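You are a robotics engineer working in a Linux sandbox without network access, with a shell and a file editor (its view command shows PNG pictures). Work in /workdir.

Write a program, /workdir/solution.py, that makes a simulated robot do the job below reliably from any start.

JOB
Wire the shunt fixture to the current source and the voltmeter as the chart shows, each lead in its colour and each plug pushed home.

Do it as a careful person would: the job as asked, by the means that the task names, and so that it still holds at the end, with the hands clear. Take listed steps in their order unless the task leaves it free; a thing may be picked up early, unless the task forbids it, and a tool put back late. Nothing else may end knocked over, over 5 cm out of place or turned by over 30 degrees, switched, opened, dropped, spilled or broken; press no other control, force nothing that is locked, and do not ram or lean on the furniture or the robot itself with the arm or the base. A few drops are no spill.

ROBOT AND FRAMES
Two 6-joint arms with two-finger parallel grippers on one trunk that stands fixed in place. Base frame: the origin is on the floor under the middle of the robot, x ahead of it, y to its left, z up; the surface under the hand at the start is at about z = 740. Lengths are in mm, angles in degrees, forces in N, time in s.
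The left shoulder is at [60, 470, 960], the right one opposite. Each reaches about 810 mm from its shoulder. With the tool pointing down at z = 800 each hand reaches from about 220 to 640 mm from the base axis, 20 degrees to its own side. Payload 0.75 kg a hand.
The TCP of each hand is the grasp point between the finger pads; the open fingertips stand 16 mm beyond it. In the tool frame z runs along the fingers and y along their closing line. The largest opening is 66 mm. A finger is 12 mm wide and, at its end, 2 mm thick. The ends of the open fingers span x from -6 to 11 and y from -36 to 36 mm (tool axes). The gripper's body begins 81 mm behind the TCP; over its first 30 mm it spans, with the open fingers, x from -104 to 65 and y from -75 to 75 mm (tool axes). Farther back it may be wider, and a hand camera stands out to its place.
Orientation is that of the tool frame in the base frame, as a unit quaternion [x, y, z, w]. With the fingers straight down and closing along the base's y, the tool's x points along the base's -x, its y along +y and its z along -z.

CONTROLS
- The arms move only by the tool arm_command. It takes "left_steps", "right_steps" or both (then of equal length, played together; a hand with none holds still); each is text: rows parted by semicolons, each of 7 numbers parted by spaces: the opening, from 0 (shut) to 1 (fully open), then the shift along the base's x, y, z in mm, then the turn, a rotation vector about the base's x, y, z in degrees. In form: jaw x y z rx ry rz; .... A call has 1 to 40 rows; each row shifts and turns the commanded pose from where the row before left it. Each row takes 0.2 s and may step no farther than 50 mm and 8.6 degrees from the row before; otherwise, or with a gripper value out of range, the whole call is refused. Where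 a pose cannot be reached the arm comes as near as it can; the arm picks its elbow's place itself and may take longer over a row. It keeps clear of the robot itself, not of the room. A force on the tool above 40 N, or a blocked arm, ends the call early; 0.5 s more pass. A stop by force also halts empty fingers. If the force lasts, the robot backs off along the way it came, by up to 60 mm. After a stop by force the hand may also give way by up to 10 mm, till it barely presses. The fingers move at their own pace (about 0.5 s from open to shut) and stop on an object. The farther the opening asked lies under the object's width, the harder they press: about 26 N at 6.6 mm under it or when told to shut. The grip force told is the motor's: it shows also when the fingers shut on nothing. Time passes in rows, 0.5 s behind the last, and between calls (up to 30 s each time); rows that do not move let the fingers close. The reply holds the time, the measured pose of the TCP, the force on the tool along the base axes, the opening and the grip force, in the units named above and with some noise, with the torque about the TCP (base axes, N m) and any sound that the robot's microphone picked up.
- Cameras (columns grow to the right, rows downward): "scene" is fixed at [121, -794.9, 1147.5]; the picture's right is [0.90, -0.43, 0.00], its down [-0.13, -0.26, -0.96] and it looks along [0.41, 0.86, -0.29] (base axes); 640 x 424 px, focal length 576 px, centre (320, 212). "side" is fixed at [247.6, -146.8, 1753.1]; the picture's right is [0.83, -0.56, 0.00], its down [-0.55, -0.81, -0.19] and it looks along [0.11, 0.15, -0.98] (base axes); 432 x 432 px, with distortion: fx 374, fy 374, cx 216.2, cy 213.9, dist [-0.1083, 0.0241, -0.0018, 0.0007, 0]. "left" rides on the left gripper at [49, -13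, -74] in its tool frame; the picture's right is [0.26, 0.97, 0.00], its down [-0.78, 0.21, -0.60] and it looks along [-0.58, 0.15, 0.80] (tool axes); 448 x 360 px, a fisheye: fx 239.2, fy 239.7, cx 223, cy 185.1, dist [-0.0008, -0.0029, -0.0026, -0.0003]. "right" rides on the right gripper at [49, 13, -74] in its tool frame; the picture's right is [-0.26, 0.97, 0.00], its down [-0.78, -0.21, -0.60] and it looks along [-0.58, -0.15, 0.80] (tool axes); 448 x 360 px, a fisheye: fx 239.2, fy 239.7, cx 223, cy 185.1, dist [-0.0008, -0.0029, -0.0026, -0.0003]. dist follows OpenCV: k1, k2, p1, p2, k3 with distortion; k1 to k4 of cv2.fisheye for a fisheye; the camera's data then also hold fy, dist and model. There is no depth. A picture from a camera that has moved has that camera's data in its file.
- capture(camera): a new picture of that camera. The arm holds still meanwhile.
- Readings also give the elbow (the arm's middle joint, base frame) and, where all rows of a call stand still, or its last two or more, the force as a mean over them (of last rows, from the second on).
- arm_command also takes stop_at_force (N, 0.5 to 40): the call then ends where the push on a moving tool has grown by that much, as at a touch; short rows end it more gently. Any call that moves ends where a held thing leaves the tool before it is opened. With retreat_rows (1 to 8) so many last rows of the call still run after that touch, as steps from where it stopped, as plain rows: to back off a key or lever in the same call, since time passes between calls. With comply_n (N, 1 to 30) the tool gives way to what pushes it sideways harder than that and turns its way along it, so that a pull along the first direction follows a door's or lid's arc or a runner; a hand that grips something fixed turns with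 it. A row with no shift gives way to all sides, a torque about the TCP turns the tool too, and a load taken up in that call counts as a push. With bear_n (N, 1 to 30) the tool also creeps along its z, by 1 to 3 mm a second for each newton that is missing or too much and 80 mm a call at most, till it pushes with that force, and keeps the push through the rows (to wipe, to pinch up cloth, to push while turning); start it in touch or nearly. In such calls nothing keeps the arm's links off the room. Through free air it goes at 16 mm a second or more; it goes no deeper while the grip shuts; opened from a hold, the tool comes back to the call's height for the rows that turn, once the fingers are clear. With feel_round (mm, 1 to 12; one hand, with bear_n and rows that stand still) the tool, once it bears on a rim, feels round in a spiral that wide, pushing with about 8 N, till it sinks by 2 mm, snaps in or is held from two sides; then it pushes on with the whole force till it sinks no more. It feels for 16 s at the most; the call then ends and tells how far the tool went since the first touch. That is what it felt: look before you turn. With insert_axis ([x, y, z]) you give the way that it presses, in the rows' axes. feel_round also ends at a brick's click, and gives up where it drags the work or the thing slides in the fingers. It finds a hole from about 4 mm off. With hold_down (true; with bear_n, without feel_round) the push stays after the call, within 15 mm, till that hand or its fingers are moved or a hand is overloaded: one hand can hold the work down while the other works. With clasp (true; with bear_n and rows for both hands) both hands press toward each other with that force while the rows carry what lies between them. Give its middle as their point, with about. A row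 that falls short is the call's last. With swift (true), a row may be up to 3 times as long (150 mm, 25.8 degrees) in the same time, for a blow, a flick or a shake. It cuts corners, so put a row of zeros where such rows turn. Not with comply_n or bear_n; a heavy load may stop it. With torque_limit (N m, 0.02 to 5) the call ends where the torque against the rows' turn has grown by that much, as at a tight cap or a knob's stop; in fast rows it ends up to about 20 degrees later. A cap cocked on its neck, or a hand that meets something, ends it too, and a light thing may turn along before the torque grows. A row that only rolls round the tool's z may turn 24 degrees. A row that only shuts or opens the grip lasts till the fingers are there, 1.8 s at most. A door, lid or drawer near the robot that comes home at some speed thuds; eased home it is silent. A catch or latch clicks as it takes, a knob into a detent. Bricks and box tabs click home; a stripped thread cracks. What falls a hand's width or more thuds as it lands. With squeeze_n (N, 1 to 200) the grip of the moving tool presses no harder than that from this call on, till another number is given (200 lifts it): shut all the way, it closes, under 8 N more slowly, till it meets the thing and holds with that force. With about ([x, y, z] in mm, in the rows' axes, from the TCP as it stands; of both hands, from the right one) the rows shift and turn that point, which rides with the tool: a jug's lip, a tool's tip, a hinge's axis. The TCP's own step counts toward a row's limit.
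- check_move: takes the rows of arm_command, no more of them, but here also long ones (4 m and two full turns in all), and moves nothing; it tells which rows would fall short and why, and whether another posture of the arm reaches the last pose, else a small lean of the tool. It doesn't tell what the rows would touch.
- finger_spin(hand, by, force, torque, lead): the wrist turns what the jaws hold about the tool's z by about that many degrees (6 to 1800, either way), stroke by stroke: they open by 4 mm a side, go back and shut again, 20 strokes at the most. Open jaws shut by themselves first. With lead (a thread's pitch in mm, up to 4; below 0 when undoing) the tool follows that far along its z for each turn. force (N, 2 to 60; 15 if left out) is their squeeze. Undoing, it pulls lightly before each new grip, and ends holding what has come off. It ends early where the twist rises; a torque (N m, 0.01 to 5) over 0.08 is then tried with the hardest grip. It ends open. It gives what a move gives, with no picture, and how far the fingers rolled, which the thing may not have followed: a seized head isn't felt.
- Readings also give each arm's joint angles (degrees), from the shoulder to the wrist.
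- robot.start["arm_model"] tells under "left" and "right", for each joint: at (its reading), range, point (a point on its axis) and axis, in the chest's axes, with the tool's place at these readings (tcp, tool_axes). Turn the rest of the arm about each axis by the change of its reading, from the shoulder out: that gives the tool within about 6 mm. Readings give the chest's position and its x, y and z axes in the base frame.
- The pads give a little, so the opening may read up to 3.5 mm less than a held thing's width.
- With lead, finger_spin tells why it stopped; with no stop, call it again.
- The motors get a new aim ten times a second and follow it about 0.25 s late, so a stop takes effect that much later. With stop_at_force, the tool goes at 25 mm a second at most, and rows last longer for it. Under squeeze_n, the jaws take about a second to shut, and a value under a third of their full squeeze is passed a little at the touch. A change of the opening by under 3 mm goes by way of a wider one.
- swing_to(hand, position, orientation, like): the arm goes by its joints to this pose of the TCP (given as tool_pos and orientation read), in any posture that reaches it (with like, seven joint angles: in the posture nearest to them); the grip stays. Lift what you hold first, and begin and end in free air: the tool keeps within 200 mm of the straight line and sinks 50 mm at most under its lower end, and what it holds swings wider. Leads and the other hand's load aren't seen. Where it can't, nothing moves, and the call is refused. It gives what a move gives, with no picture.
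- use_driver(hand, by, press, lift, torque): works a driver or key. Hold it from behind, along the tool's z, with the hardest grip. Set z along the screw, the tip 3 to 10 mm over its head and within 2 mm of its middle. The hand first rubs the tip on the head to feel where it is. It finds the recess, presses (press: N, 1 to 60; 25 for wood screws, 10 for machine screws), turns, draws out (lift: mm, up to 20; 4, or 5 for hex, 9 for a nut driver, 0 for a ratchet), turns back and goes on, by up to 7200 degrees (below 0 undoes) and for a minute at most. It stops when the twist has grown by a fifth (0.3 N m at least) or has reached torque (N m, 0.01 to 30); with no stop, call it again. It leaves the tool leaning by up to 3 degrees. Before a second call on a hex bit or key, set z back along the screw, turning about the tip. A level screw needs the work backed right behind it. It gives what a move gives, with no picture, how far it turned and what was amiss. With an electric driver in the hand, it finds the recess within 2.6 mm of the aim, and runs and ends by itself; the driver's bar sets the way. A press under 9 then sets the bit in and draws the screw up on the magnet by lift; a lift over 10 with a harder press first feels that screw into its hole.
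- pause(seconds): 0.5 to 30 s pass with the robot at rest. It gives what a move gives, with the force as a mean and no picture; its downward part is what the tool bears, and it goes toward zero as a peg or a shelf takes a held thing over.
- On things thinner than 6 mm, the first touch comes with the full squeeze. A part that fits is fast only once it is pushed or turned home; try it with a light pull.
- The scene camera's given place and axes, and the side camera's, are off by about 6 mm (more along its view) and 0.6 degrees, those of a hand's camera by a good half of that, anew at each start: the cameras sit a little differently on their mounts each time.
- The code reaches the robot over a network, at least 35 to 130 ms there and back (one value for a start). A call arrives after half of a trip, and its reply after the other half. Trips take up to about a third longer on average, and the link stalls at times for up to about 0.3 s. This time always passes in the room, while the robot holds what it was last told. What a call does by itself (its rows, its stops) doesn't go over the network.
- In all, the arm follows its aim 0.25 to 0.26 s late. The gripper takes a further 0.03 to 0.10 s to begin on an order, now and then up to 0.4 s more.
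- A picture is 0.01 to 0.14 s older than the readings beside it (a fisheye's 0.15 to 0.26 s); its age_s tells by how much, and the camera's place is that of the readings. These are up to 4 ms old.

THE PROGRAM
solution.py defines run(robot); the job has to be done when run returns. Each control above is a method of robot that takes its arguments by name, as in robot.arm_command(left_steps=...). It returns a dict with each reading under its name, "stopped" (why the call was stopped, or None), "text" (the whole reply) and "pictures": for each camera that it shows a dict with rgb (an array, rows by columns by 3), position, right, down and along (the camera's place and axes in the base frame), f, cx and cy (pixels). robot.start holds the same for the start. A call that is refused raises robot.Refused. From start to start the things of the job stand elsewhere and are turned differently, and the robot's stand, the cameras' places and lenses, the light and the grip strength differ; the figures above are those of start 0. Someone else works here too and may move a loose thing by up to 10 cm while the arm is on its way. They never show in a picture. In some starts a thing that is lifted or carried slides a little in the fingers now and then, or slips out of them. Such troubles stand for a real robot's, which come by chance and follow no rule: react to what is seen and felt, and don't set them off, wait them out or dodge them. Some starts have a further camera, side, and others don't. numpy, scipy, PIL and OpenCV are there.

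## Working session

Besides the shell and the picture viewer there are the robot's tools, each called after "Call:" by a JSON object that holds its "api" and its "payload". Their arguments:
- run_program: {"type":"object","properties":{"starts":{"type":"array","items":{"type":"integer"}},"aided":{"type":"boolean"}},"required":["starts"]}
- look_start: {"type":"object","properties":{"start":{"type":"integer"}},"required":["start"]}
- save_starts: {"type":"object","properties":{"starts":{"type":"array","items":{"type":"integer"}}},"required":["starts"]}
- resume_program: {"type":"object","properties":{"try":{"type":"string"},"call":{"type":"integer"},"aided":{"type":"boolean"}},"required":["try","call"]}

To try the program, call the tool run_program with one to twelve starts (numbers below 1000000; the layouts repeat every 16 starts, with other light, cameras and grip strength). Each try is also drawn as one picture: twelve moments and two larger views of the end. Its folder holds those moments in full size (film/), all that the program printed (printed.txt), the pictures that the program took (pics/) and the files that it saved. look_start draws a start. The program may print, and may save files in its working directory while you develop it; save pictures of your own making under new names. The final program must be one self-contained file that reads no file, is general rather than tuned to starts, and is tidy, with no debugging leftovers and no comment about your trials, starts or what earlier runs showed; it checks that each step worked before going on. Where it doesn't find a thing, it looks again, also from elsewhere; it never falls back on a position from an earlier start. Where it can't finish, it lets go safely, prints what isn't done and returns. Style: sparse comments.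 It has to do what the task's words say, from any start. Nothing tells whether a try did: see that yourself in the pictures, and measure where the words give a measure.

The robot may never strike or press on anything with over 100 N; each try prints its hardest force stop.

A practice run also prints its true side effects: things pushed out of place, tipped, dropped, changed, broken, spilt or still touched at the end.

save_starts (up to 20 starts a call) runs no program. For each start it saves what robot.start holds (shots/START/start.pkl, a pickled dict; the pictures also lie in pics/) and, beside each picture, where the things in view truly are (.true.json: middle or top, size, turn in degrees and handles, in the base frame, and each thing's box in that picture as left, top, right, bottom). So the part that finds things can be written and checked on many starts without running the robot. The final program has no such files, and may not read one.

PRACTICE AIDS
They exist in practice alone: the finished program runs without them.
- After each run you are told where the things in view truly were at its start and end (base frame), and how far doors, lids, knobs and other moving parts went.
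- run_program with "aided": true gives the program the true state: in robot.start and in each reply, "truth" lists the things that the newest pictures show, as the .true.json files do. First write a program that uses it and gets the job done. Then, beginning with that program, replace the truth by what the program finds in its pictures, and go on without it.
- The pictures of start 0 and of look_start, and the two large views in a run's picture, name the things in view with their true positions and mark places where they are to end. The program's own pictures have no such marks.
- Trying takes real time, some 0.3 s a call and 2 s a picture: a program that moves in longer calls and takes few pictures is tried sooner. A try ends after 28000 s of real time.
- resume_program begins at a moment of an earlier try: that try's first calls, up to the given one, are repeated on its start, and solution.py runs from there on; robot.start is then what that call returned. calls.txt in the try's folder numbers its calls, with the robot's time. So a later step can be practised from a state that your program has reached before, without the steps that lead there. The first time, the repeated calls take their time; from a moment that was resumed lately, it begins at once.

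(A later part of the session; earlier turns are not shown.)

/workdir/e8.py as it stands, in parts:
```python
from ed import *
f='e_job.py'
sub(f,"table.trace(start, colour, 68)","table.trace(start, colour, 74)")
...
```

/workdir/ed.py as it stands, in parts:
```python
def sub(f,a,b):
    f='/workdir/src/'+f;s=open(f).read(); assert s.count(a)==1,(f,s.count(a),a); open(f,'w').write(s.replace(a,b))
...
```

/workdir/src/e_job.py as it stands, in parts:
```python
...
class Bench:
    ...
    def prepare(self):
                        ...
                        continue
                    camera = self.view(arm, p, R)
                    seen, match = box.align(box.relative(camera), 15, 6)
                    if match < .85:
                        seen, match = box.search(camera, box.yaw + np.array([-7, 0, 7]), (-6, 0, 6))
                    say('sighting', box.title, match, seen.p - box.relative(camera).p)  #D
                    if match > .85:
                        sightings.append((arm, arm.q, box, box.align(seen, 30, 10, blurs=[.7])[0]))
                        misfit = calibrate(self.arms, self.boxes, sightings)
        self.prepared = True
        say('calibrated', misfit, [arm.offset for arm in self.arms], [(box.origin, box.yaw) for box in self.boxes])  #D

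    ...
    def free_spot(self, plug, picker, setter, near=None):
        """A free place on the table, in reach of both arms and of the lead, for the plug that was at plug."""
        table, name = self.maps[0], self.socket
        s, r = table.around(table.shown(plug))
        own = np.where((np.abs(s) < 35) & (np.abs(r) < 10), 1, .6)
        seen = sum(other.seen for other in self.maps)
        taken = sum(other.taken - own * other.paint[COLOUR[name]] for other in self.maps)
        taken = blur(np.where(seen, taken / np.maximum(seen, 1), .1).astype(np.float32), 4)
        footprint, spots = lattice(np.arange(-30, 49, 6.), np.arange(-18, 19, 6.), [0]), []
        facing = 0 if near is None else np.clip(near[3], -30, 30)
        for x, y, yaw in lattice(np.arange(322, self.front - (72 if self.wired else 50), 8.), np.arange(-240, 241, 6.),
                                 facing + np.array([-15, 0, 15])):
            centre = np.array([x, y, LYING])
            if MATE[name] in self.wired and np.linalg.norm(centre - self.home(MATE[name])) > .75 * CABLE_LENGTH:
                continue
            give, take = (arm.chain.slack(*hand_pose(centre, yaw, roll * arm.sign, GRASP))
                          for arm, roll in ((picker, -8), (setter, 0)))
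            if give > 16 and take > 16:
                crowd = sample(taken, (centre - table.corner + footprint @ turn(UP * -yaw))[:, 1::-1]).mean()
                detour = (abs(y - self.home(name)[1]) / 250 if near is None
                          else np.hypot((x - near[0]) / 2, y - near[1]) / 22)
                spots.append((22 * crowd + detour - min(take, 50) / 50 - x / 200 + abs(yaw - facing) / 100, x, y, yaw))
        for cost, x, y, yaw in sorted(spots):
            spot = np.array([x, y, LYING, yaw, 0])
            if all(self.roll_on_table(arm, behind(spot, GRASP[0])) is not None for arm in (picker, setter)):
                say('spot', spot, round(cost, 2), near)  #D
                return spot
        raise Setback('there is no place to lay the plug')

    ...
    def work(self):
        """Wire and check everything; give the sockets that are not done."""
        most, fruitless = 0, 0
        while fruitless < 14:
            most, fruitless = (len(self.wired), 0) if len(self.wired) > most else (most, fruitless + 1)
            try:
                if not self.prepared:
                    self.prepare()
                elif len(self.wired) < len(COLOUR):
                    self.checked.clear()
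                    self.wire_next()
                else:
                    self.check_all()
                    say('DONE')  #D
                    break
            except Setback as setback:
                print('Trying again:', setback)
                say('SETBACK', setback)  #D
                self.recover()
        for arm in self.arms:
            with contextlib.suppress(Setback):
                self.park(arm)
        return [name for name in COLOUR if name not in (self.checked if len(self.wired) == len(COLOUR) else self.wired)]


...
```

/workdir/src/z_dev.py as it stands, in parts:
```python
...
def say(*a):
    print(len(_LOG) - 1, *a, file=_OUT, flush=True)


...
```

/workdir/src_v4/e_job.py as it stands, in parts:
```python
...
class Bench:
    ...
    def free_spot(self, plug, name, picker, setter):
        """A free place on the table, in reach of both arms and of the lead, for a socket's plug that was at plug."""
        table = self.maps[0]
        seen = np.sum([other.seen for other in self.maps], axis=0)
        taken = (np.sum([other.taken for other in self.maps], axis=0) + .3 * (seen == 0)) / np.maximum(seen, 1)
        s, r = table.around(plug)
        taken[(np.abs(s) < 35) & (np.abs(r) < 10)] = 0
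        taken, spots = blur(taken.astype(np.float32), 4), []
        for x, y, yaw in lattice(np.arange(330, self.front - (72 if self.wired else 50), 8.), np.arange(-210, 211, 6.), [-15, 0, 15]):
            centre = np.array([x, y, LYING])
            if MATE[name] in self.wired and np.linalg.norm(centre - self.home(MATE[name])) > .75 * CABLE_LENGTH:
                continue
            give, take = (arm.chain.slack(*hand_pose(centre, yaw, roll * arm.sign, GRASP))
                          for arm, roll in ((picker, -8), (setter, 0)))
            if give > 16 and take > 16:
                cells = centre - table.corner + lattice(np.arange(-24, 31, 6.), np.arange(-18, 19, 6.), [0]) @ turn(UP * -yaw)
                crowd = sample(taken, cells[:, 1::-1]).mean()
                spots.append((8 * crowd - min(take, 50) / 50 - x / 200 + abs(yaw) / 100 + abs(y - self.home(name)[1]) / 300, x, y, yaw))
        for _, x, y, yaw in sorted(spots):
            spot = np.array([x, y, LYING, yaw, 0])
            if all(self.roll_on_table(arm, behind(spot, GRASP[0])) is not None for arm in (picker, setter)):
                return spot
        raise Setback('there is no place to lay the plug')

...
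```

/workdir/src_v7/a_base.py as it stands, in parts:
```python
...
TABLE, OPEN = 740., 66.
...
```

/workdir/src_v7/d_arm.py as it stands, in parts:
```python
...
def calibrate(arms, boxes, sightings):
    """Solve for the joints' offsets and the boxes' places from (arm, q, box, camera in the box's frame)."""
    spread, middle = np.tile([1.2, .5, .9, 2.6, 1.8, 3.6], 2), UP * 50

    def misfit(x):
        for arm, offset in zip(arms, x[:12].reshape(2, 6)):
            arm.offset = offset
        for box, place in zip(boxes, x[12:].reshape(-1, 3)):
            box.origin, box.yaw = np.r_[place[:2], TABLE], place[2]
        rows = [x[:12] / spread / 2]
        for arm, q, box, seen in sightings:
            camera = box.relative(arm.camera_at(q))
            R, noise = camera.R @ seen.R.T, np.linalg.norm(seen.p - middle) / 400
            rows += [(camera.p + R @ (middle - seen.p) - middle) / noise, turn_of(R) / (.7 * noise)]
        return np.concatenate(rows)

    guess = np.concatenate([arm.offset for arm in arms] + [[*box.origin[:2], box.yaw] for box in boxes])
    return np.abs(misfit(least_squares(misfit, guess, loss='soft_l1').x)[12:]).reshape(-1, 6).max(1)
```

```bash
cd /workdir && cat > /tmp/e.py <<'EOF'
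from ed import *
sub('e_job.py', "misfit = calibrate(self.arms, self.boxes, sightings)", "calibrate(self.arms, self.boxes, sightings)")
sub('e_job.py', "say('calibrated', misfit, [arm", "say('calibrated', [arm")
sub('d_arm.py', "    return np.abs(misfit(least_squares(misfit, guess, loss='soft_l1').x)[12:]).reshape(-1, 6).max(1)\n",
    "    adopt(least_squares(misfit, guess, loss='soft_l1').x)\n")
sub('d_arm.py', """    def misfit(x):
        for arm, offset in zip(arms, x[:12].reshape(2, 6)):
            arm.offset = offset
        for box, place in zip(boxes, x[12:].reshape(-1, 3)):
            box.origin, box.yaw = np.r_[place[:2], TABLE], place[2]
        rows""", """    def adopt(x):
        for arm, offset in zip(arms, x[:12].reshape(2, 6)):
            arm.offset = offset
        for box, place in zip(boxes, x[12:].reshape(-1, 3)):
            box.origin, box.yaw = np.r_[place[:2], TABLE], place[2]

    def misfit(x):
        adopt(x)
        rows""")
sub('e_job.py', "for cost, x, y, yaw in sorted(spots):", "for _, x, y, yaw in sorted(spots):")
sub('e_job.py', "say('spot', spot, round(cost, 2), near)", "say('spot', spot, round(_, 2), near)")
sub('e_job.py', """            except Setback as setback:
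                print('Trying again:', setback)""", """            except (Setback, ValueError) as setback:
                print('Trying again:', setback)""")
EOF
PYTHONPATH=. python3 /tmp/e.py && python3 build.py final && python3 unused.py; python3 build.py; cat src/z_dev.py; python3 -c "import numpy as np; print(np.linalg.LinAlgError.__mro__)"
```

```text
1566 lines
unused def run
undefined set()
1687 lines


import pickle as _pickle, time as _time, traceback as _tb
np.set_printoptions(precision=2, suppress=True, linewidth=250, legacy='1.25')
_OUT = None
_LOG = []
_TRUE = {}


def say(*a):
    print(len(_LOG) - 1, *a, file=_OUT, flush=True)


def heard():
    return [l for l in _LOG[-1][2]['text'].split('\n') if not l.startswith(('left', 'right', 'chest', 't:'))]


def truth(name):
    i = [n for n, v in (('current source', 'EARTH MINUS PLUS'), ('shunt fixture', 'A B C D'), ('bench voltmeter', 'VOLTS COM AMPS')) if name in v.split()][0]
    if i not in _TRUE: return ''
    b = _TRUE[i]; R = turn(UP * (b['yaw'] + 90)); y = {'MINUS': 0, 'PLUS': -38, 'A': 57, 'B': 19, 'C': -19, 'D': -57, 'VOLTS': 38, 'COM': 0}[name]
    S = np.r_[b['centre'][:2], 776.1] + R @ [-55, y, 0]
    col = [c for c in CHART if name in CHART[c]][0]
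    P = [t for t in _LOG[-1][2].get('truth') or [] if t['name'] == col + ' banana plug']
    if not P: return 'T none'
    t = min(P, key=lambda t: np.linalg.norm(t['centre'] - S))
    return 'T %s yaw %.0f tilt %s box %s' % (((t['centre'] - S) @ R).round(1), (t['yaw'] - b['yaw'] + 90) % 180 - 90, t['tilt'], b['centre'][:2])


def compare(found, wanted):
    seen = {}
    for e in _LOG[-12:]:
        for c in CHART:
            P = [t for t in e[2].get('truth') or [] if t['name'] == c + ' banana plug' and t['centre'][2] < 770]
            for t in P:
                seen.setdefault(c, [])
                seen[c] = [u for u in seen[c] if np.linalg.norm(np.subtract(u['centre'], t['centre'])) > 8] + [t]
    out = []
    for c in CHART:
        if not wanted[c]: continue
        T = list(seen.get(c, []))
        for i, (x, q) in enumerate(found[c]):
            m = [t for t in T if np.linalg.norm(t['centre'][:2] - x[:2]) < 13]
            if m: T.remove(m[0])
            out.append('%s%s(%.0f,%.0f,%.0f q%.2f%s)' % (c[:3], '' if i < len(wanted[c]) else '-extra', x[0], x[1], x[3], q, '' if m or not seen else ' FALSE'))
        out += ['%s MISSED%s yaw %s tilt %s' % (c, t['centre'], t['yaw'], t['tilt']) for t in T]
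    return ' '.join(out)


class _Logged:
    def __init__(self, robot):
        self._r, self.start, self.Refused = robot, robot.start, robot.Refused
        self._note('start', {}, robot.start)

    def _note(self, name, kw, o):
        o = dict(o); o['pictures'] = {k: dict(p, rgb=cv2.imencode('.png', np.ascontiguousarray(p['rgb']))[1]) for k, p in (o.get('pictures') or {}).items()}
        _LOG.append((name, kw, o))
        for t in o.get('truth') or []: _TRUE[t['name']] = t

    def __getattr__(self, name):
        def call(**kw):
            o = getattr(self._r, name)(**kw); self._note(name, kw, o); return o
        return call


_run = run


def run(robot):
    global _OUT
    _OUT = open('out.txt', 'w'); t0, c0 = _time.time(), _time.process_time()
    try:
        _run(_Logged(robot))
    except Exception:
        say(_tb.format_exc()); print(_tb.format_exc()[-600:])
    finally:
        say('real', _time.time() - t0, 'cpu', _time.process_time() - c0, 'pictures', sum(e[0] == 'capture' for e in _LOG))
        _pickle.dump(_LOG, open('log.pkl', 'wb'))
(<class 'numpy.linalg.LinAlgError'>, <class 'ValueError'>, <class 'Exception'>, <class 'BaseException'>, <class 'object'>)
```

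```bash
cd /workdir && cat src/b_panel.py src/c_plug.py
```

```text
SOCKET_HEIGHT, BOX_HEIGHT, BOX_DEPTH = 36.1, 95., 110.
LETTER_WIDTH = {'I': .278, ' ': .278, 'M': .833, 'O': .778, **dict.fromkeys('FLT', .611),
                **dict.fromkeys('EPSVX', .667)}
SIDE_BEARING = {'I': (.06, .06), **dict.fromkeys('HMNU', (.06, .06)), **dict.fromkeys('COS', (.03, .03)),
                **dict.fromkeys('ATVX', (.01, .01))}


def local_contrast(rgb, mask, fine, coarse):
    weight = mask.astype(np.float32)[..., None]
    fine, coarse = (blur(rgb * weight, s) / (blur(weight, s)[..., None] + 1e-4) for s in (fine, coarse))
    return (fine - coarse) / (coarse + .04) * weight


class Box:
    """An instrument: the design of its front and where it stands.

    The box's own frame lies on the table under the middle of the front, x into the box and y to the left.
    """

    def __init__(self, title, width, paint, ink, rings, meter):
        self.title, self.width, self.meter = title, width, meter
        self.sockets = {name: 38. * ((len(rings) - 1) / 2 - i) for i, name in enumerate(rings)}
        self.origin, self.yaw = None, 0.
        self.design = self.draw(paint, ink, rings)

    def draw(self, paint, ink, rings):
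        image = np.full((int(BOX_HEIGHT * 10), int(self.width * 10), 3), paint, np.float32)

        def pixel(y, z):
            return int(round((self.width / 2 - y) * 10)), int(round((BOX_HEIGHT - z) * 10))

        def write(text, y, z, size, room):
            advance = np.array([LETTER_WIDTH.get(letter, .722) - .074 * text.startswith('LT', i)
                                for i, letter in enumerate(text)])
            size = min(size, room / advance.sum())
            for letter, left in zip(text, y + size * (advance.sum() / 2 - np.cumsum(advance) + advance)):
                if letter == ' ':
                    continue
                glyph = np.zeros((300, 300), np.uint8)
                u, v, w, h = cv2.boundingRect(cv2.putText(glyph, letter, (30, 240), cv2.FONT_HERSHEY_SIMPLEX, 8, 1, 42))
                before, after = SIDE_BEARING.get(letter, (.06, .04))
                u0, v0 = pixel(left - before * size, z + .367 * size)
                u1, v1 = pixel(left - (LETTER_WIDTH.get(letter, .722) - after) * size, z - .367 * size)
                image[v0:v1, u0:u1][cv2.resize(glyph[v:v + h, u:u + w], (u1 - u0, v1 - v0)) > 0] = ink

        write(self.title, 0, 86.4, 11.4, 110.4)
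        for y, z in itertools.product((5.75 - self.width / 2, self.width / 2 - 5.75), (8.9, 89.2)):
            cv2.circle(image, pixel(y, z), 20, (135, 142, 158), -1)
        for name, y in self.sockets.items():
            write(name, y + .15, 51.45, 10.77, 31.3)
            rim = ink if self.meter else rings[name]
            for radius, colour in ((87, rim), (82, rings[name]), (32, (115, 118, 128)), (21, (30, 30, 32))):
                cv2.circle(image, pixel(y, SOCKET_HEIGHT), radius, colour, -1)
        if self.meter:
            for left, right, bottom, top, colour in ((53.9, -21.7, 60, 78.5, (105, 115, 125)),
                                                     (53.3, -21.1, 60.6, 77.9, (30, 32, 36)),
                                                     (-29.8, -40.7, 63.7, 74.6, (115, 128, 150)),
                                                     (-44.6, -55.5, 63.7, 74.6, (160, 112, 48))):
                cv2.rectangle(image, pixel(left, top), pixel(right, bottom), colour, -1)
        return image / 255

    @property
    def axes(self):
        return turn([0, 0, self.yaw])

    def socket(self, name):
        return self.origin + self.axes @ [0, self.sockets[name], SOCKET_HEIGHT]

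    def solid(self):
        corners = lattice([0, BOX_DEPTH], np.linspace(-.5, .5, 7) * self.width, [0, BOX_HEIGHT])
        return self.origin + corners @ self.axes.T

    def holds(self, points, margin):
        """Whether any point lies in the box, or in the blocks on top of the shunt."""
        x, y, z = ((points - self.origin) @ self.axes).T
        top = BOX_HEIGHT + np.where((x > 12) & (np.abs(y) < 58) & (not self.meter), 15, 0)
        return np.any((x > -margin) & (x < BOX_DEPTH) & (np.abs(y) < self.width / 2 + margin) & (z < top + margin))

    def front(self, step, side=0, over=0):
        """A grid of points over the front, wider by side and taller by over, in the box's frame."""
        y = self.width / 2 + side - step * (np.arange(round((self.width + 2 * side) / step)) + .5)
        z = BOX_HEIGHT + over - step * (np.arange(round((BOX_HEIGHT + 2 * over) / step)) + .5)
        return np.stack(np.broadcast_arrays(0., y, z[:, None]), -1)

    def template(self, step):
        points = self.front(step)
        y, z = points[..., 1], points[..., 2]
        matt = (np.abs(y) < self.width / 2 - 2.8) & (z > 6) & (z < BOX_HEIGHT - 2.8)
        if self.meter:
            matt &= ~((np.abs(y - 16) < 35) & (np.abs(z - 69.2) < 6.3))
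        return points, cv2.resize(self.design, y.shape[::-1], interpolation=cv2.INTER_AREA), matt

    def relative(self, camera):
        return camera.at(self.axes.T @ (camera.p - self.origin), self.axes.T @ camera.R)

    def place(self, camera, relative):
        """Stand the box where a camera that has this pose in the box's frame sees it."""
        self.yaw = turn_of(camera.R @ relative.R.T)[2]
        middle = camera.p + camera.R @ relative.R.T @ (UP * SOCKET_HEIGHT - relative.p)
        self.origin = np.r_[middle[:2], TABLE]

    def search(self, camera, yaws, rolls):
        """Look for the front anywhere ahead; give the camera's pose in the box's frame and the match."""
        step, side, over = 2., 120, 36
        _, design, matt = self.template(step)
        design = local_contrast(design, matt, .8, 3.5).mean(2)
        points, matt = self.front(step, side, over), matt.astype(np.float32)
        best, found = 0, None

        def correlate(image, kernel):
            return cv2.matchTemplate(image, kernel, cv2.TM_CCORR)

        for distance, yaw, roll in itertools.product(np.geomspace(80, 340, 31), yaws, rolls):
            trial = camera.at(np.array([-distance, 0, camera.p[2] - TABLE]),
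                              turn([0, 0, -yaw]) @ turn([roll, 0, 0]) @ camera.R)
            rgb, seen = trial.unwarp(points)
            image = local_contrast(rgb, seen, .6, 3.5).mean(2)
            covered = np.maximum(correlate(seen.astype(np.float32), design ** 2), 0) / (design ** 2).sum()
            energy = np.maximum(correlate(image ** 2, matt), 0) + .1
            score = correlate(image, design) / np.sqrt(energy * (covered + .2)) * (covered > .45)
            if score.max() > best:
                row, column = np.unravel_index(score.argmax(), score.shape)
                best, found = score.max(), trial.nudged(np.array([0, column * step - side, row * step - over, 0, 0, 0]))
        return self.align(found, 15, 6) if found else (camera, 0.)

    def align(self, camera, shift, tilt, slide=0., blurs=(2.5, 1.4, .7)):
        """Refine a camera's pose in the box's frame and tell the match.

        The camera's own pose is known to about shift and tilt; the box may have slid on the table by about slide.
        """
        slides = slide * np.vstack([np.eye(6)[:2], np.r_[np.radians(np.cross(UP, camera.p)), UP] / 2])
        prior = np.linalg.inv(np.diag(np.repeat([shift, tilt], 3) ** 2.) + slides.T @ slides)
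        x, match = np.zeros(6), 0.
        for fine in blurs:
            step = max(fine * .6, .5)
            points, design, matt = self.template(step)
            scales = fine / step, (2 + 2 * fine) / step
            design = blur(design, .0022 * np.linalg.norm(camera.p - UP * 50) / step)
            for _ in range(5):
                now = camera.nudged(x)
                rgb, seen = now.unwarp(points)
                seen &= matt
                inner = ~grow(~seen, 1)
                if inner.sum() * step ** 2 < 300:
                    return camera, 0.
                image, model = (local_contrast(a, seen, *scales) for a in (rgb, design))
                gain = (image * model)[inner].sum() / (model ** 2)[inner].sum()
                if gain < .1:
                    return camera, 0.
                down, across = (g[inner] for g in np.gradient((image / gain + model) / 2, step, axis=(0, 1)))
                ray = (points[inner] - now.p)[:, None]
                slope = np.stack([(across * ray[..., 1] + down * ray[..., 2]) / ray[..., 0], -across, -down], -1)
                jacobian = np.concatenate([slope, np.radians(np.cross(ray, slope))], -1).reshape(-1, 6)
                error = (image / gain - model)[inner]
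                noise = .7 * model[inner].std()
                trust = 1 / (1 + blur(((image / gain - model) ** 2).mean(2), 1)[inner] / noise ** 2)
                weighted = jacobian.T * np.repeat(trust, 3) * step ** 2 / (noise ** 2 * 12 * fine)
                change = np.linalg.solve(weighted @ jacobian + prior, weighted @ error.ravel() - prior @ x)
                x = np.r_[x[:3] + change[:3], turn_of(turn(change[3:]) @ turn(x[3:]))]
                a, b = (v[inner] * trust[:, None] ** .5 for v in (image, model))
                match = (a * b).sum() / np.sqrt((a * a).sum() * (b * b).sum())
                if np.abs(change).max() < .05 * fine:
                    break
        return camera.nudged(x), match


def instruments():
    red, black, green, light = (160, 55, 58), (54, 56, 58), (55, 130, 85), (178, 190, 202)
    return [Box('CURRENT SOURCE', 135, (62, 70, 86), light, {'EARTH': green, 'MINUS': black, 'PLUS': red}, True),
            Box('SHUNT FIXTURE', 155, (184, 191, 192), (35, 36, 40), dict.fromkeys('ABCD', (156, 168, 188)), False),
            Box('BENCH VOLTMETER', 135, (50, 95, 104), light, {'VOLTS': red, 'COM': black, 'AMPS': red}, True)]


TINT = {'red': (1, -.5, -.5), 'blue': (-.5, -.5, 1), 'yellow': (.5, .5, -1), 'black': (-1, -.5, -.3)}
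# Ways for a plug to rest, as height and pitch: flat on the table, or propped up on cables.
RESTS = ((0, 0), (4, -17), (9, -30), (8, 5), (18, 20), (18, -8))
PROFILE = ((-45, -44, -NECK - .1, -NECK, -BODY - .1, -BODY, BODY, BODY + .1, TIP - 2, TIP - 1),
           (-1, CABLE_RADIUS, CABLE_RADIUS, *NECK_RADII[::-1], RADIUS, RADIUS, PIN_RADIUS, PIN_RADIUS, -1))


def plug_solids(centre, axis, tail=0.):
    """Body and neck of a plug, with its pin and so much cable."""
    across = unit(np.cross(axis, [.01, .02, 1]))
    ring = heading(np.arange(0, 360, 30.)) @ np.array([across, np.cross(axis, across), axis])
    parts = ((-BODY, BODY, RADIUS), (-NECK, -BODY, NECK_RADII[0]), (-NECK - tail, TIP, CABLE_RADIUS))
    return [np.vstack([centre + s * axis + radius * ring for s in (a, b)]) for a, b, radius in parts]


def plug_pose(x):
    return x[..., :3], heading(x[..., 3], x[..., 4])


class PlugFinder:
    """Fits the outline of a plug, x = (middle of the body, yaw, pitch), to a picture."""

    def __init__(self, camera, colour, hidden=False):
        self.camera = camera
        self.tint = blur((np.sqrt(camera.rgb) if colour == 'black' else camera.rgb) @ np.float32(TINT[colour]), .7)
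        self.grey = blur(camera.rgb.mean(2), .7)
        self.clear = np.where(hidden, 0, camera.clear).astype(np.float32)

    def outline(self, x):
        """The visible outline, as rows of: along, radius, angle, outward along, outward across, on the pin."""
        centre, axis = plug_pose(x)
        eye = self.camera.p - centre
        along = eye @ axis
        distance = np.linalg.norm(eye - along * axis)
        sides = ([(s, RADIUS, 0) for s in np.linspace(1 - BODY, BODY - 1, 11)]
                 + [(s, np.interp(-s, (BODY, NECK), NECK_RADII), 0) for s in np.linspace(1 - NECK, -BODY - 2, 5)]
                 + [(-NECK - s, CABLE_RADIUS, 0) for s in (2, 3.5, 5)]
                 + [(TIP - s, PIN_RADIUS, 1) for s in np.linspace(2.5, 11, 5)])
        rows = [(s, r, k * np.arccos(min(r / distance, 1)), 0, 1, pin) for s, r, pin in sides for k in (-1, 1)]
        for s, r, pin, angles in ((BODY, RADIUS, 0, np.linspace(-1.2, 1.2, 9)), (TIP - .5, .9, 1, (-.7, 0, .7)),
                                  (-BODY, RADIUS, 0, (-1.35, -1.2, -1.05, -.9, .9, 1.05, 1.2, 1.35)),
                                  (-NECK, NECK_RADII[1], 0, (-1.15, 1.15))):
            rows += [(s, r, a + np.pi * ((along - s) * s > 0), np.sign(s) * np.cos(a), abs(np.sin(a)) / 2, pin)
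                     for a in angles]
        rows = np.array(rows)
        points = self.surface(x, rows)[0]
        sight = points[:, None] - centre + unit(self.camera.p - points)[:, None] * np.arange(.5, 40, .5)[:, None]
        s = sight @ axis
        radius = np.interp(s, *PROFILE)
        return rows[(np.linalg.norm(sight - s[..., None] * axis, axis=-1) > radius - .1).all(1)]

    def surface(self, x, rows):
        """Points, tangents and outward directions of the outline rows."""
        centre, axis = plug_pose(x)
        eye = self.camera.p - centre
        facing = unit(eye - (eye * axis).sum(-1, keepdims=True) * axis)
        centre, axis, facing, across = (v[..., None, :] for v in (centre, axis, facing, np.cross(axis, facing)))
        s, r, angle, out_along, out_across = (rows[:, i, None] for i in range(5))
        cos, sin = np.cos(angle), np.sin(angle)
        return (centre + s * axis + r * (cos * facing + sin * across),
                np.where(out_along == 0, axis, cos * across - sin * facing),
                out_along * axis + out_across * sin * across)

    def pixels(self, x, rows):
        points, tangents, outward = self.surface(x, rows)
        uv = self.camera.project(points)
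        normal = unit(self.camera.project(points + .1 * tangents) - uv)[..., ::-1] * [1, -1]
        return uv, normal * np.sign(((self.camera.project(points + .1 * outward) - uv) * normal).sum(-1, keepdims=True))

    def edge(self, uv, normal, on_pin, half):
        inner, outer = uv - half * normal, uv + half * normal
        step = np.where(on_pin > 0, np.abs(sample(self.grey, inner) - sample(self.grey, outer)),
                        sample(self.tint, inner) - sample(self.tint, outer))
        return step * (sample(self.clear, uv) > .99)

    def search(self, x, changes):
        rows = self.outline(x)
        normal = self.pixels(x, rows)[1]
        uv = self.camera.project(self.surface(x + changes, rows)[0])
        return x + changes[np.tanh(self.edge(uv, normal, rows[:, 5], 1.5) / .15).mean(1).argmax()]

    def lying(self, x, height, pitch):
        ray = self.camera.p - x[:3]
        x = x + np.r_[height * ray / ray[2], 0, pitch]
        changes = lattice(np.arange(-9, 9.1, 1.5), np.arange(-3, 3.1), [0], np.arange(-8, 8.1, 4), [0])
        changes[:, :3] = changes[:, :3] @ turn([0, 0, -x[3]])
        x, quality = self.refine(self.search(x, changes), x, (8, 8, 5, 15, 12) if height else (8, 8, 1, 15, 3))
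        x[3] = (x[3] + 180) % 360 - 180
        return x, quality * (.9 if height else 1)

    def refine(self, x, expected, spread):
        """The fitted pose, and the share of its visible outline that lies on an edge."""
        prior = np.diag(np.array(spread, float) ** -2)
        for reach in (3, 2, 1.5):
            rows = self.outline(x)
            uv, normal = self.pixels(x, rows)
            steps, every = np.arange(-reach, reach + .01, .1), np.arange(len(rows))
            edge = self.edge(uv[:, None] + steps[:, None] * normal[:, None], normal[:, None], rows[:, 5:], .8)
            near = (edge * np.exp(-.5 * (steps / reach) ** 2)).argmax(1)
            peak = np.where(np.abs(np.arange(len(steps)) - near[:, None]) <= 4, edge, -1).argmax(1)
            strength = np.clip(edge[every, peak] / .06, 0, 1) * (peak > 0) * (peak < len(steps) - 1)
            found = uv + steps[peak][:, None] * normal
            for _ in range(3):
                trials = x + np.vstack([np.zeros(5), .01 * np.eye(5)])
                misfit = ((self.camera.project(self.surface(trials, rows)[0]) - found) * normal).sum(-1)
                slope, misfit = (misfit[1:] - misfit[0]) / .01, misfit[0]
                weighted = slope * (strength * (1 - .4 * rows[:, 5])) ** 2 / (.36 + misfit ** 2)
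                x = x - np.linalg.solve(weighted @ slope.T + prior, weighted @ misfit + prior @ (x - expected))
        visible = sample(self.clear, found) > .99
        good = strength * (np.abs(misfit) < 1) * visible
        part = np.where(rows[:, 3] != 0, 0, np.where(rows[:, 1] == RADIUS, 1, 2))
        worst = min(good[part == k].sum() / max((visible & (part == k)).sum(), 6) for k in range(3))
        return x, (worst + good.sum() / max(visible.sum(), .6 * len(rows))) / 2


class TableMap:
    """What a picture shows on the table, seen from above with 1 mm to a cell."""

    def __init__(self, camera, middle, half):
        self.camera = camera
        self.corner = np.r_[np.subtract(middle[:2], half), TABLE + RADIUS]
        shape = 2 * half[0] + 1, 2 * half[1] + 1
        self.points = self.corner + lattice(range(shape[0]), range(shape[1]), [0]).reshape(*shape, 3)
        rgb, self.seen = camera.unwarp(self.points)
        self.seen &= np.linalg.norm(self.points - camera.p, axis=-1) < 400
        grey = rgb.mean(2)
        plain = self.seen & (np.ptp(rgb, axis=2) < .25 * grey)
        plain &= grey > .6 * (np.percentile(grey[plain], 70) if plain.any() else 0)
        weight = cv2.resize(plain.astype(np.float32), None, fx=.25, fy=.25, interpolation=cv2.INTER_AREA)[..., None]
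        small = cv2.resize(rgb * plain[..., None], None, fx=.25, fy=.25, interpolation=cv2.INTER_AREA)
        table = ((blur(small, 5) + .001 * small.sum((0, 1)) / (weight.sum() + 1e-6))
                 / (blur(weight, 5)[..., None] + .001))
        ratio = rgb / (cv2.resize(table, shape[::-1]) + .01)
        red, green, blue = (ratio / (ratio.max(2, keepdims=True) + .05)).transpose(2, 0, 1)
        tints = {'red': red - np.maximum(green, blue) - .18, 'blue': np.minimum(blue - red, 1.5 * (blue - green)) - .26,
                 'yellow': np.minimum(green - blue, 1.5 * (green - .62 * red)) - .15, 'black': .68 - ratio[..., 0]}
        self.paint = {colour: np.clip(tint / .16, 0, 1) * self.seen for colour, tint in tints.items()}
        coloured = self.paint['red'] + self.paint['blue'] + self.paint['yellow']
        self.paint['black'] *= np.clip((.95 - ratio.max(2)) / .2, 0, 1) * np.clip(1 - 1.5 * coloured, 0, 1)
        self.taken = np.max(list(self.paint.values()), axis=0)

    def joined(self, others):
        """A copy in which what this view misses is filled in from the others."""
        whole = copy.copy(self)
        for other in others:
            whole.paint = {colour: np.where(whole.seen, whole.paint[colour], other.paint[colour]) for colour in CHART}
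            whole.taken, whole.seen = np.where(whole.seen, whole.taken, other.taken), whole.seen | other.seen
        return whole

    def covering(self, colour):
        """The cells that show a lead of another colour."""
        others = np.max([paint for other, paint in self.paint.items() if other != colour], axis=0) - self.paint[colour]
        return grow(~grow(others < .6, 1), 1)

    def plugs(self, colour, hints=()):
        """Plugs of a colour on the table, as (x, quality), the surest first; near a hint they may be propped up."""
        covering, cells = self.covering(colour), lattice(*[np.arange(-42., 43, 2)] * 2).reshape(43, 43, 2)
        paint, maybe = (cv2.resize(image.astype(np.float32), None, fx=.5, fy=.5, interpolation=cv2.INTER_AREA)
                        for image in (self.paint[colour], covering))
        maybe = np.maximum(paint, np.minimum(.6 * maybe, 3 * blur(paint, 2)))
        yaws, scores = np.arange(-180, 180, 7.5), []
        for yaw in yaws:
            s, r = cells @ heading(yaw)[:2], np.abs(cells @ heading(yaw + 90)[:2])
            inside = ((np.abs(s) < 14) & (r < 4.6), .8), ((s > -34) & (s < -16) & (r < 2), .2)
            outside = (((np.abs(s) < 16) & (r > 9) & (r < 13), -.5), ((s > 21) & (s < 30) & (r < 6), -.25),
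                       ((s > -38) & (s < -24) & (r > 5) & (r < 9), -.25))
            scores.append(sum(cv2.filter2D(image, -1, np.float32(sum(w * part / part.sum() for part, w in parts)))
                              for image, parts in ((maybe, inside), (paint, outside))))
        best, score, guesses = np.argmax(scores, axis=0), np.max(scores, axis=0), [self.shown(x) for x in hints]
        while score.max() > .45 and len(guesses) < 7:
            cell = np.unravel_index(score.argmax(), score.shape)
            guesses.append(np.r_[self.corner + [2 * cell[0] + .5, 2 * cell[1] + .5, 0], yaws[best[cell]], 0])
            s, r = self.around(guesses[-1])[:, :2 * len(score):2, :2 * score.shape[1]:2]
            score[(np.abs(s) < 22) & (np.abs(r) < 6)] = 0
        hidden = np.zeros_like(self.camera.clear)
        u, v = self.camera.project(self.points[covering]).round().astype(int).T
        hidden[v, u] = True
        finder, found = PlugFinder(self.camera, colour, grow(hidden, 1)), []
        for x in guesses:
            rests = RESTS if any(np.linalg.norm(x[:2] - hint[:2]) < 45 for hint in hints) else RESTS[:1]
            fits = [max((finder.lying(x + [0, 0, 0, flip, 0], *rest) for rest in rests), key=second)
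                    for flip in (0, 180)]
            x, quality = max(((x, quality * self.likeness(x, colour, covering)) for x, quality in fits), key=second)
            if quality > .35:
                found.append((x, quality))
        return distinct(found)

    def shown(self, x):
        """The pose that a raised plug seems to have on the table."""
        centre, axis = plug_pose(x)
        rays = np.array([centre, centre + axis]) - self.camera.p
        centre, ahead = self.camera.p + rays * (self.corner[2] - self.camera.p[2]) / rays[:, 2:]
        return np.r_[centre, bearing(ahead - centre), 0]

    def around(self, x):
        """Each cell's place along and across a plug, in the plane that the plug lies in."""
        axes = turn(UP * x[3]) @ turn([0, -x[4], 0])
        eye, rays = (self.camera.p - x[:3]) @ axes, (self.points - self.camera.p) @ axes
        return (eye - rays * eye[2] / np.minimum(rays[..., 2:], -1)).transpose(2, 0, 1)[:2]

    def likeness(self, x, colour, covering):
        s, r = self.around(x)
        body, ahead = (np.abs(s) < 14) & (np.abs(r) < 5), (s > 21) & (s < 34) & (np.abs(r) < 6)
        if not body.any() or not ahead.any():
            return 0.
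        paint = self.paint[colour]
        return (paint[body].sum() / (1 - .7 * covering[body]).sum()
                * (1 - .6 * np.where(self.seen, paint, .4)[ahead].mean()))

    def painted(self, places, colour):
        return sample(self.paint[colour], places[:, 1::-1] - self.corner[1::-1])

    def trace(self, x, colour, steps=20, doubt=3):
        """Poses along a plug's neck and cable, 5 mm apart, each heading toward the plug; x may be off by doubt."""
        paint = blur(np.maximum(self.paint[colour], .4 * (self.covering(colour) | ~self.seen)).astype(np.float32), 1)
        x, starts = self.shown(x), lattice(np.arange(-doubt, doubt + 1), np.arange(-5 - doubt, 6 + doubt, 8))
        paths = np.array([[np.r_[x[:3] - 21 * heading(x[3]) + aside * heading(x[3] + 90), x[3] + bend, 0]]
                          for aside, bend in starts])
        score, bends = sample(paint, (paths[:, 0, :3] - self.corner)[:, 1::-1]), np.arange(-12, 13, 4.)
        for _ in range(steps):
            paths, bend = np.repeat(paths, len(bends), 0), np.tile(bends, len(paths))
            step = paths[:, -1] + np.outer(bend, [0, 0, 0, 1, 0])
            step[:, :3] -= 5 * heading(step[:, 3])
            gain = sample(paint, (step[:, :3] - self.corner)[:, 1::-1]) - (bend / 25) ** 2
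            score = np.repeat(score, len(bends)) + gain
            order = np.argsort(-score)
            unlike = np.unique((step[order] / [1, 1, 1, 4, 1]).round(), axis=0, return_index=True)[1]
            keep = order[np.sort(unlike)[:800]]
            paths, score = np.concatenate([paths, step[:, None]], 1)[keep], score[keep]
        paths[..., 3] = (paths[..., 3] + 180) % 360 - 180
        return paths[0]

    def crossed(self, x, colour, radius, start, end):
        """How much of another cable runs across this stretch of a plug or cable: about 1 for each."""
        s, r = self.around(x)
        band = (s > start) & (s < end)
        beside = min(self.taken[band & (np.abs(side * r - radius - 4) < 2)].sum() for side in (1, -1)) / 20
        return max(beside, self.covering(colour)[band & (np.abs(r) < radius + 1)].sum() / (10 * radius + 10))

    def clearance(self, x, colour, radius):
        """How crowded a grasp is, and how far to the left and right the fingertips come down most freely."""
        s, r = self.around(x)
        cost, sides = self.crossed(x, colour, radius, -7, 9), []
        for side in (1, -1):
            band = (np.abs(s - 1) < 8) & (side * r > radius + 1.5)
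            crowd, gap = min((self.taken[band & (side * r < radius + gap + 4.5)].sum() / 150 + .025 * (5.5 - gap), gap)
                             for gap in (1.5, 2.8, 4.2, 5.5))
            cost += crowd
            sides.append(radius + gap)
        return cost, *sides

    def landing(self, x, colour):
        """How far to the left of a plug the shut fingers get in beside a cable that lies on it; None if none does."""
        s, r = self.around(x)
        across = r[self.covering(colour) & (np.abs(s) < 13) & (np.abs(r) < 10)]
        return min((0, -5, 5), key=lambda aside: (np.abs(across - aside) < 4).sum()) if len(across) > 15 else None


def distinct(plugs):
    kept = []
    for x, quality in sorted(plugs, key=second, reverse=True):
        offsets = [(x[:3] - other[:3]) @ turn([0, 0, other[3]]) for other, _ in kept]
        if not any(abs(along) < 25 and abs(across) < 8 for along, across, _ in offsets):
            kept.append((x, quality))
    return kept


def overlaid(camera, colour, x):
    """Along how many millimetres a cable of another colour lies on top of a held plug."""
    along, angle = np.meshgrid(np.arange(-15, 15.), np.radians(np.arange(-75, 76, 7.5)), indexing='ij')
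    top = np.stack([along, RADIUS * np.sin(angle), RADIUS * np.cos(angle)], -1)
    uv = camera.project(x[:3] + top @ (turn(UP * x[3]) @ turn([0, -x[4], 0])).T)
    red, green, blue = rgb = np.array([sample(plane, uv) for plane in blur(camera.rgb, .8).transpose(2, 0, 1)])
    bright = rgb.max(0) + .04
    rim = grow(~(camera.silhouette(plug_solids(*plug_pose(x))[:1]) & camera.clear), 2)
    shows = {'red': red - np.maximum(green, blue) > .35 * bright,
             'blue': np.minimum(blue - red, 1.5 * (blue - green)) > .48 * bright,
             'yellow': np.minimum(green - blue, 1.5 * (green - .62 * red)) > .25 * bright,
             'black': (np.ptp(rgb, axis=0) < .38 * bright) & (bright < .36) & (sample(rim * 1., uv) == 0)}
    return max((cells.sum(1) > 1).sum() for other, cells in shows.items() if other != colour)
```

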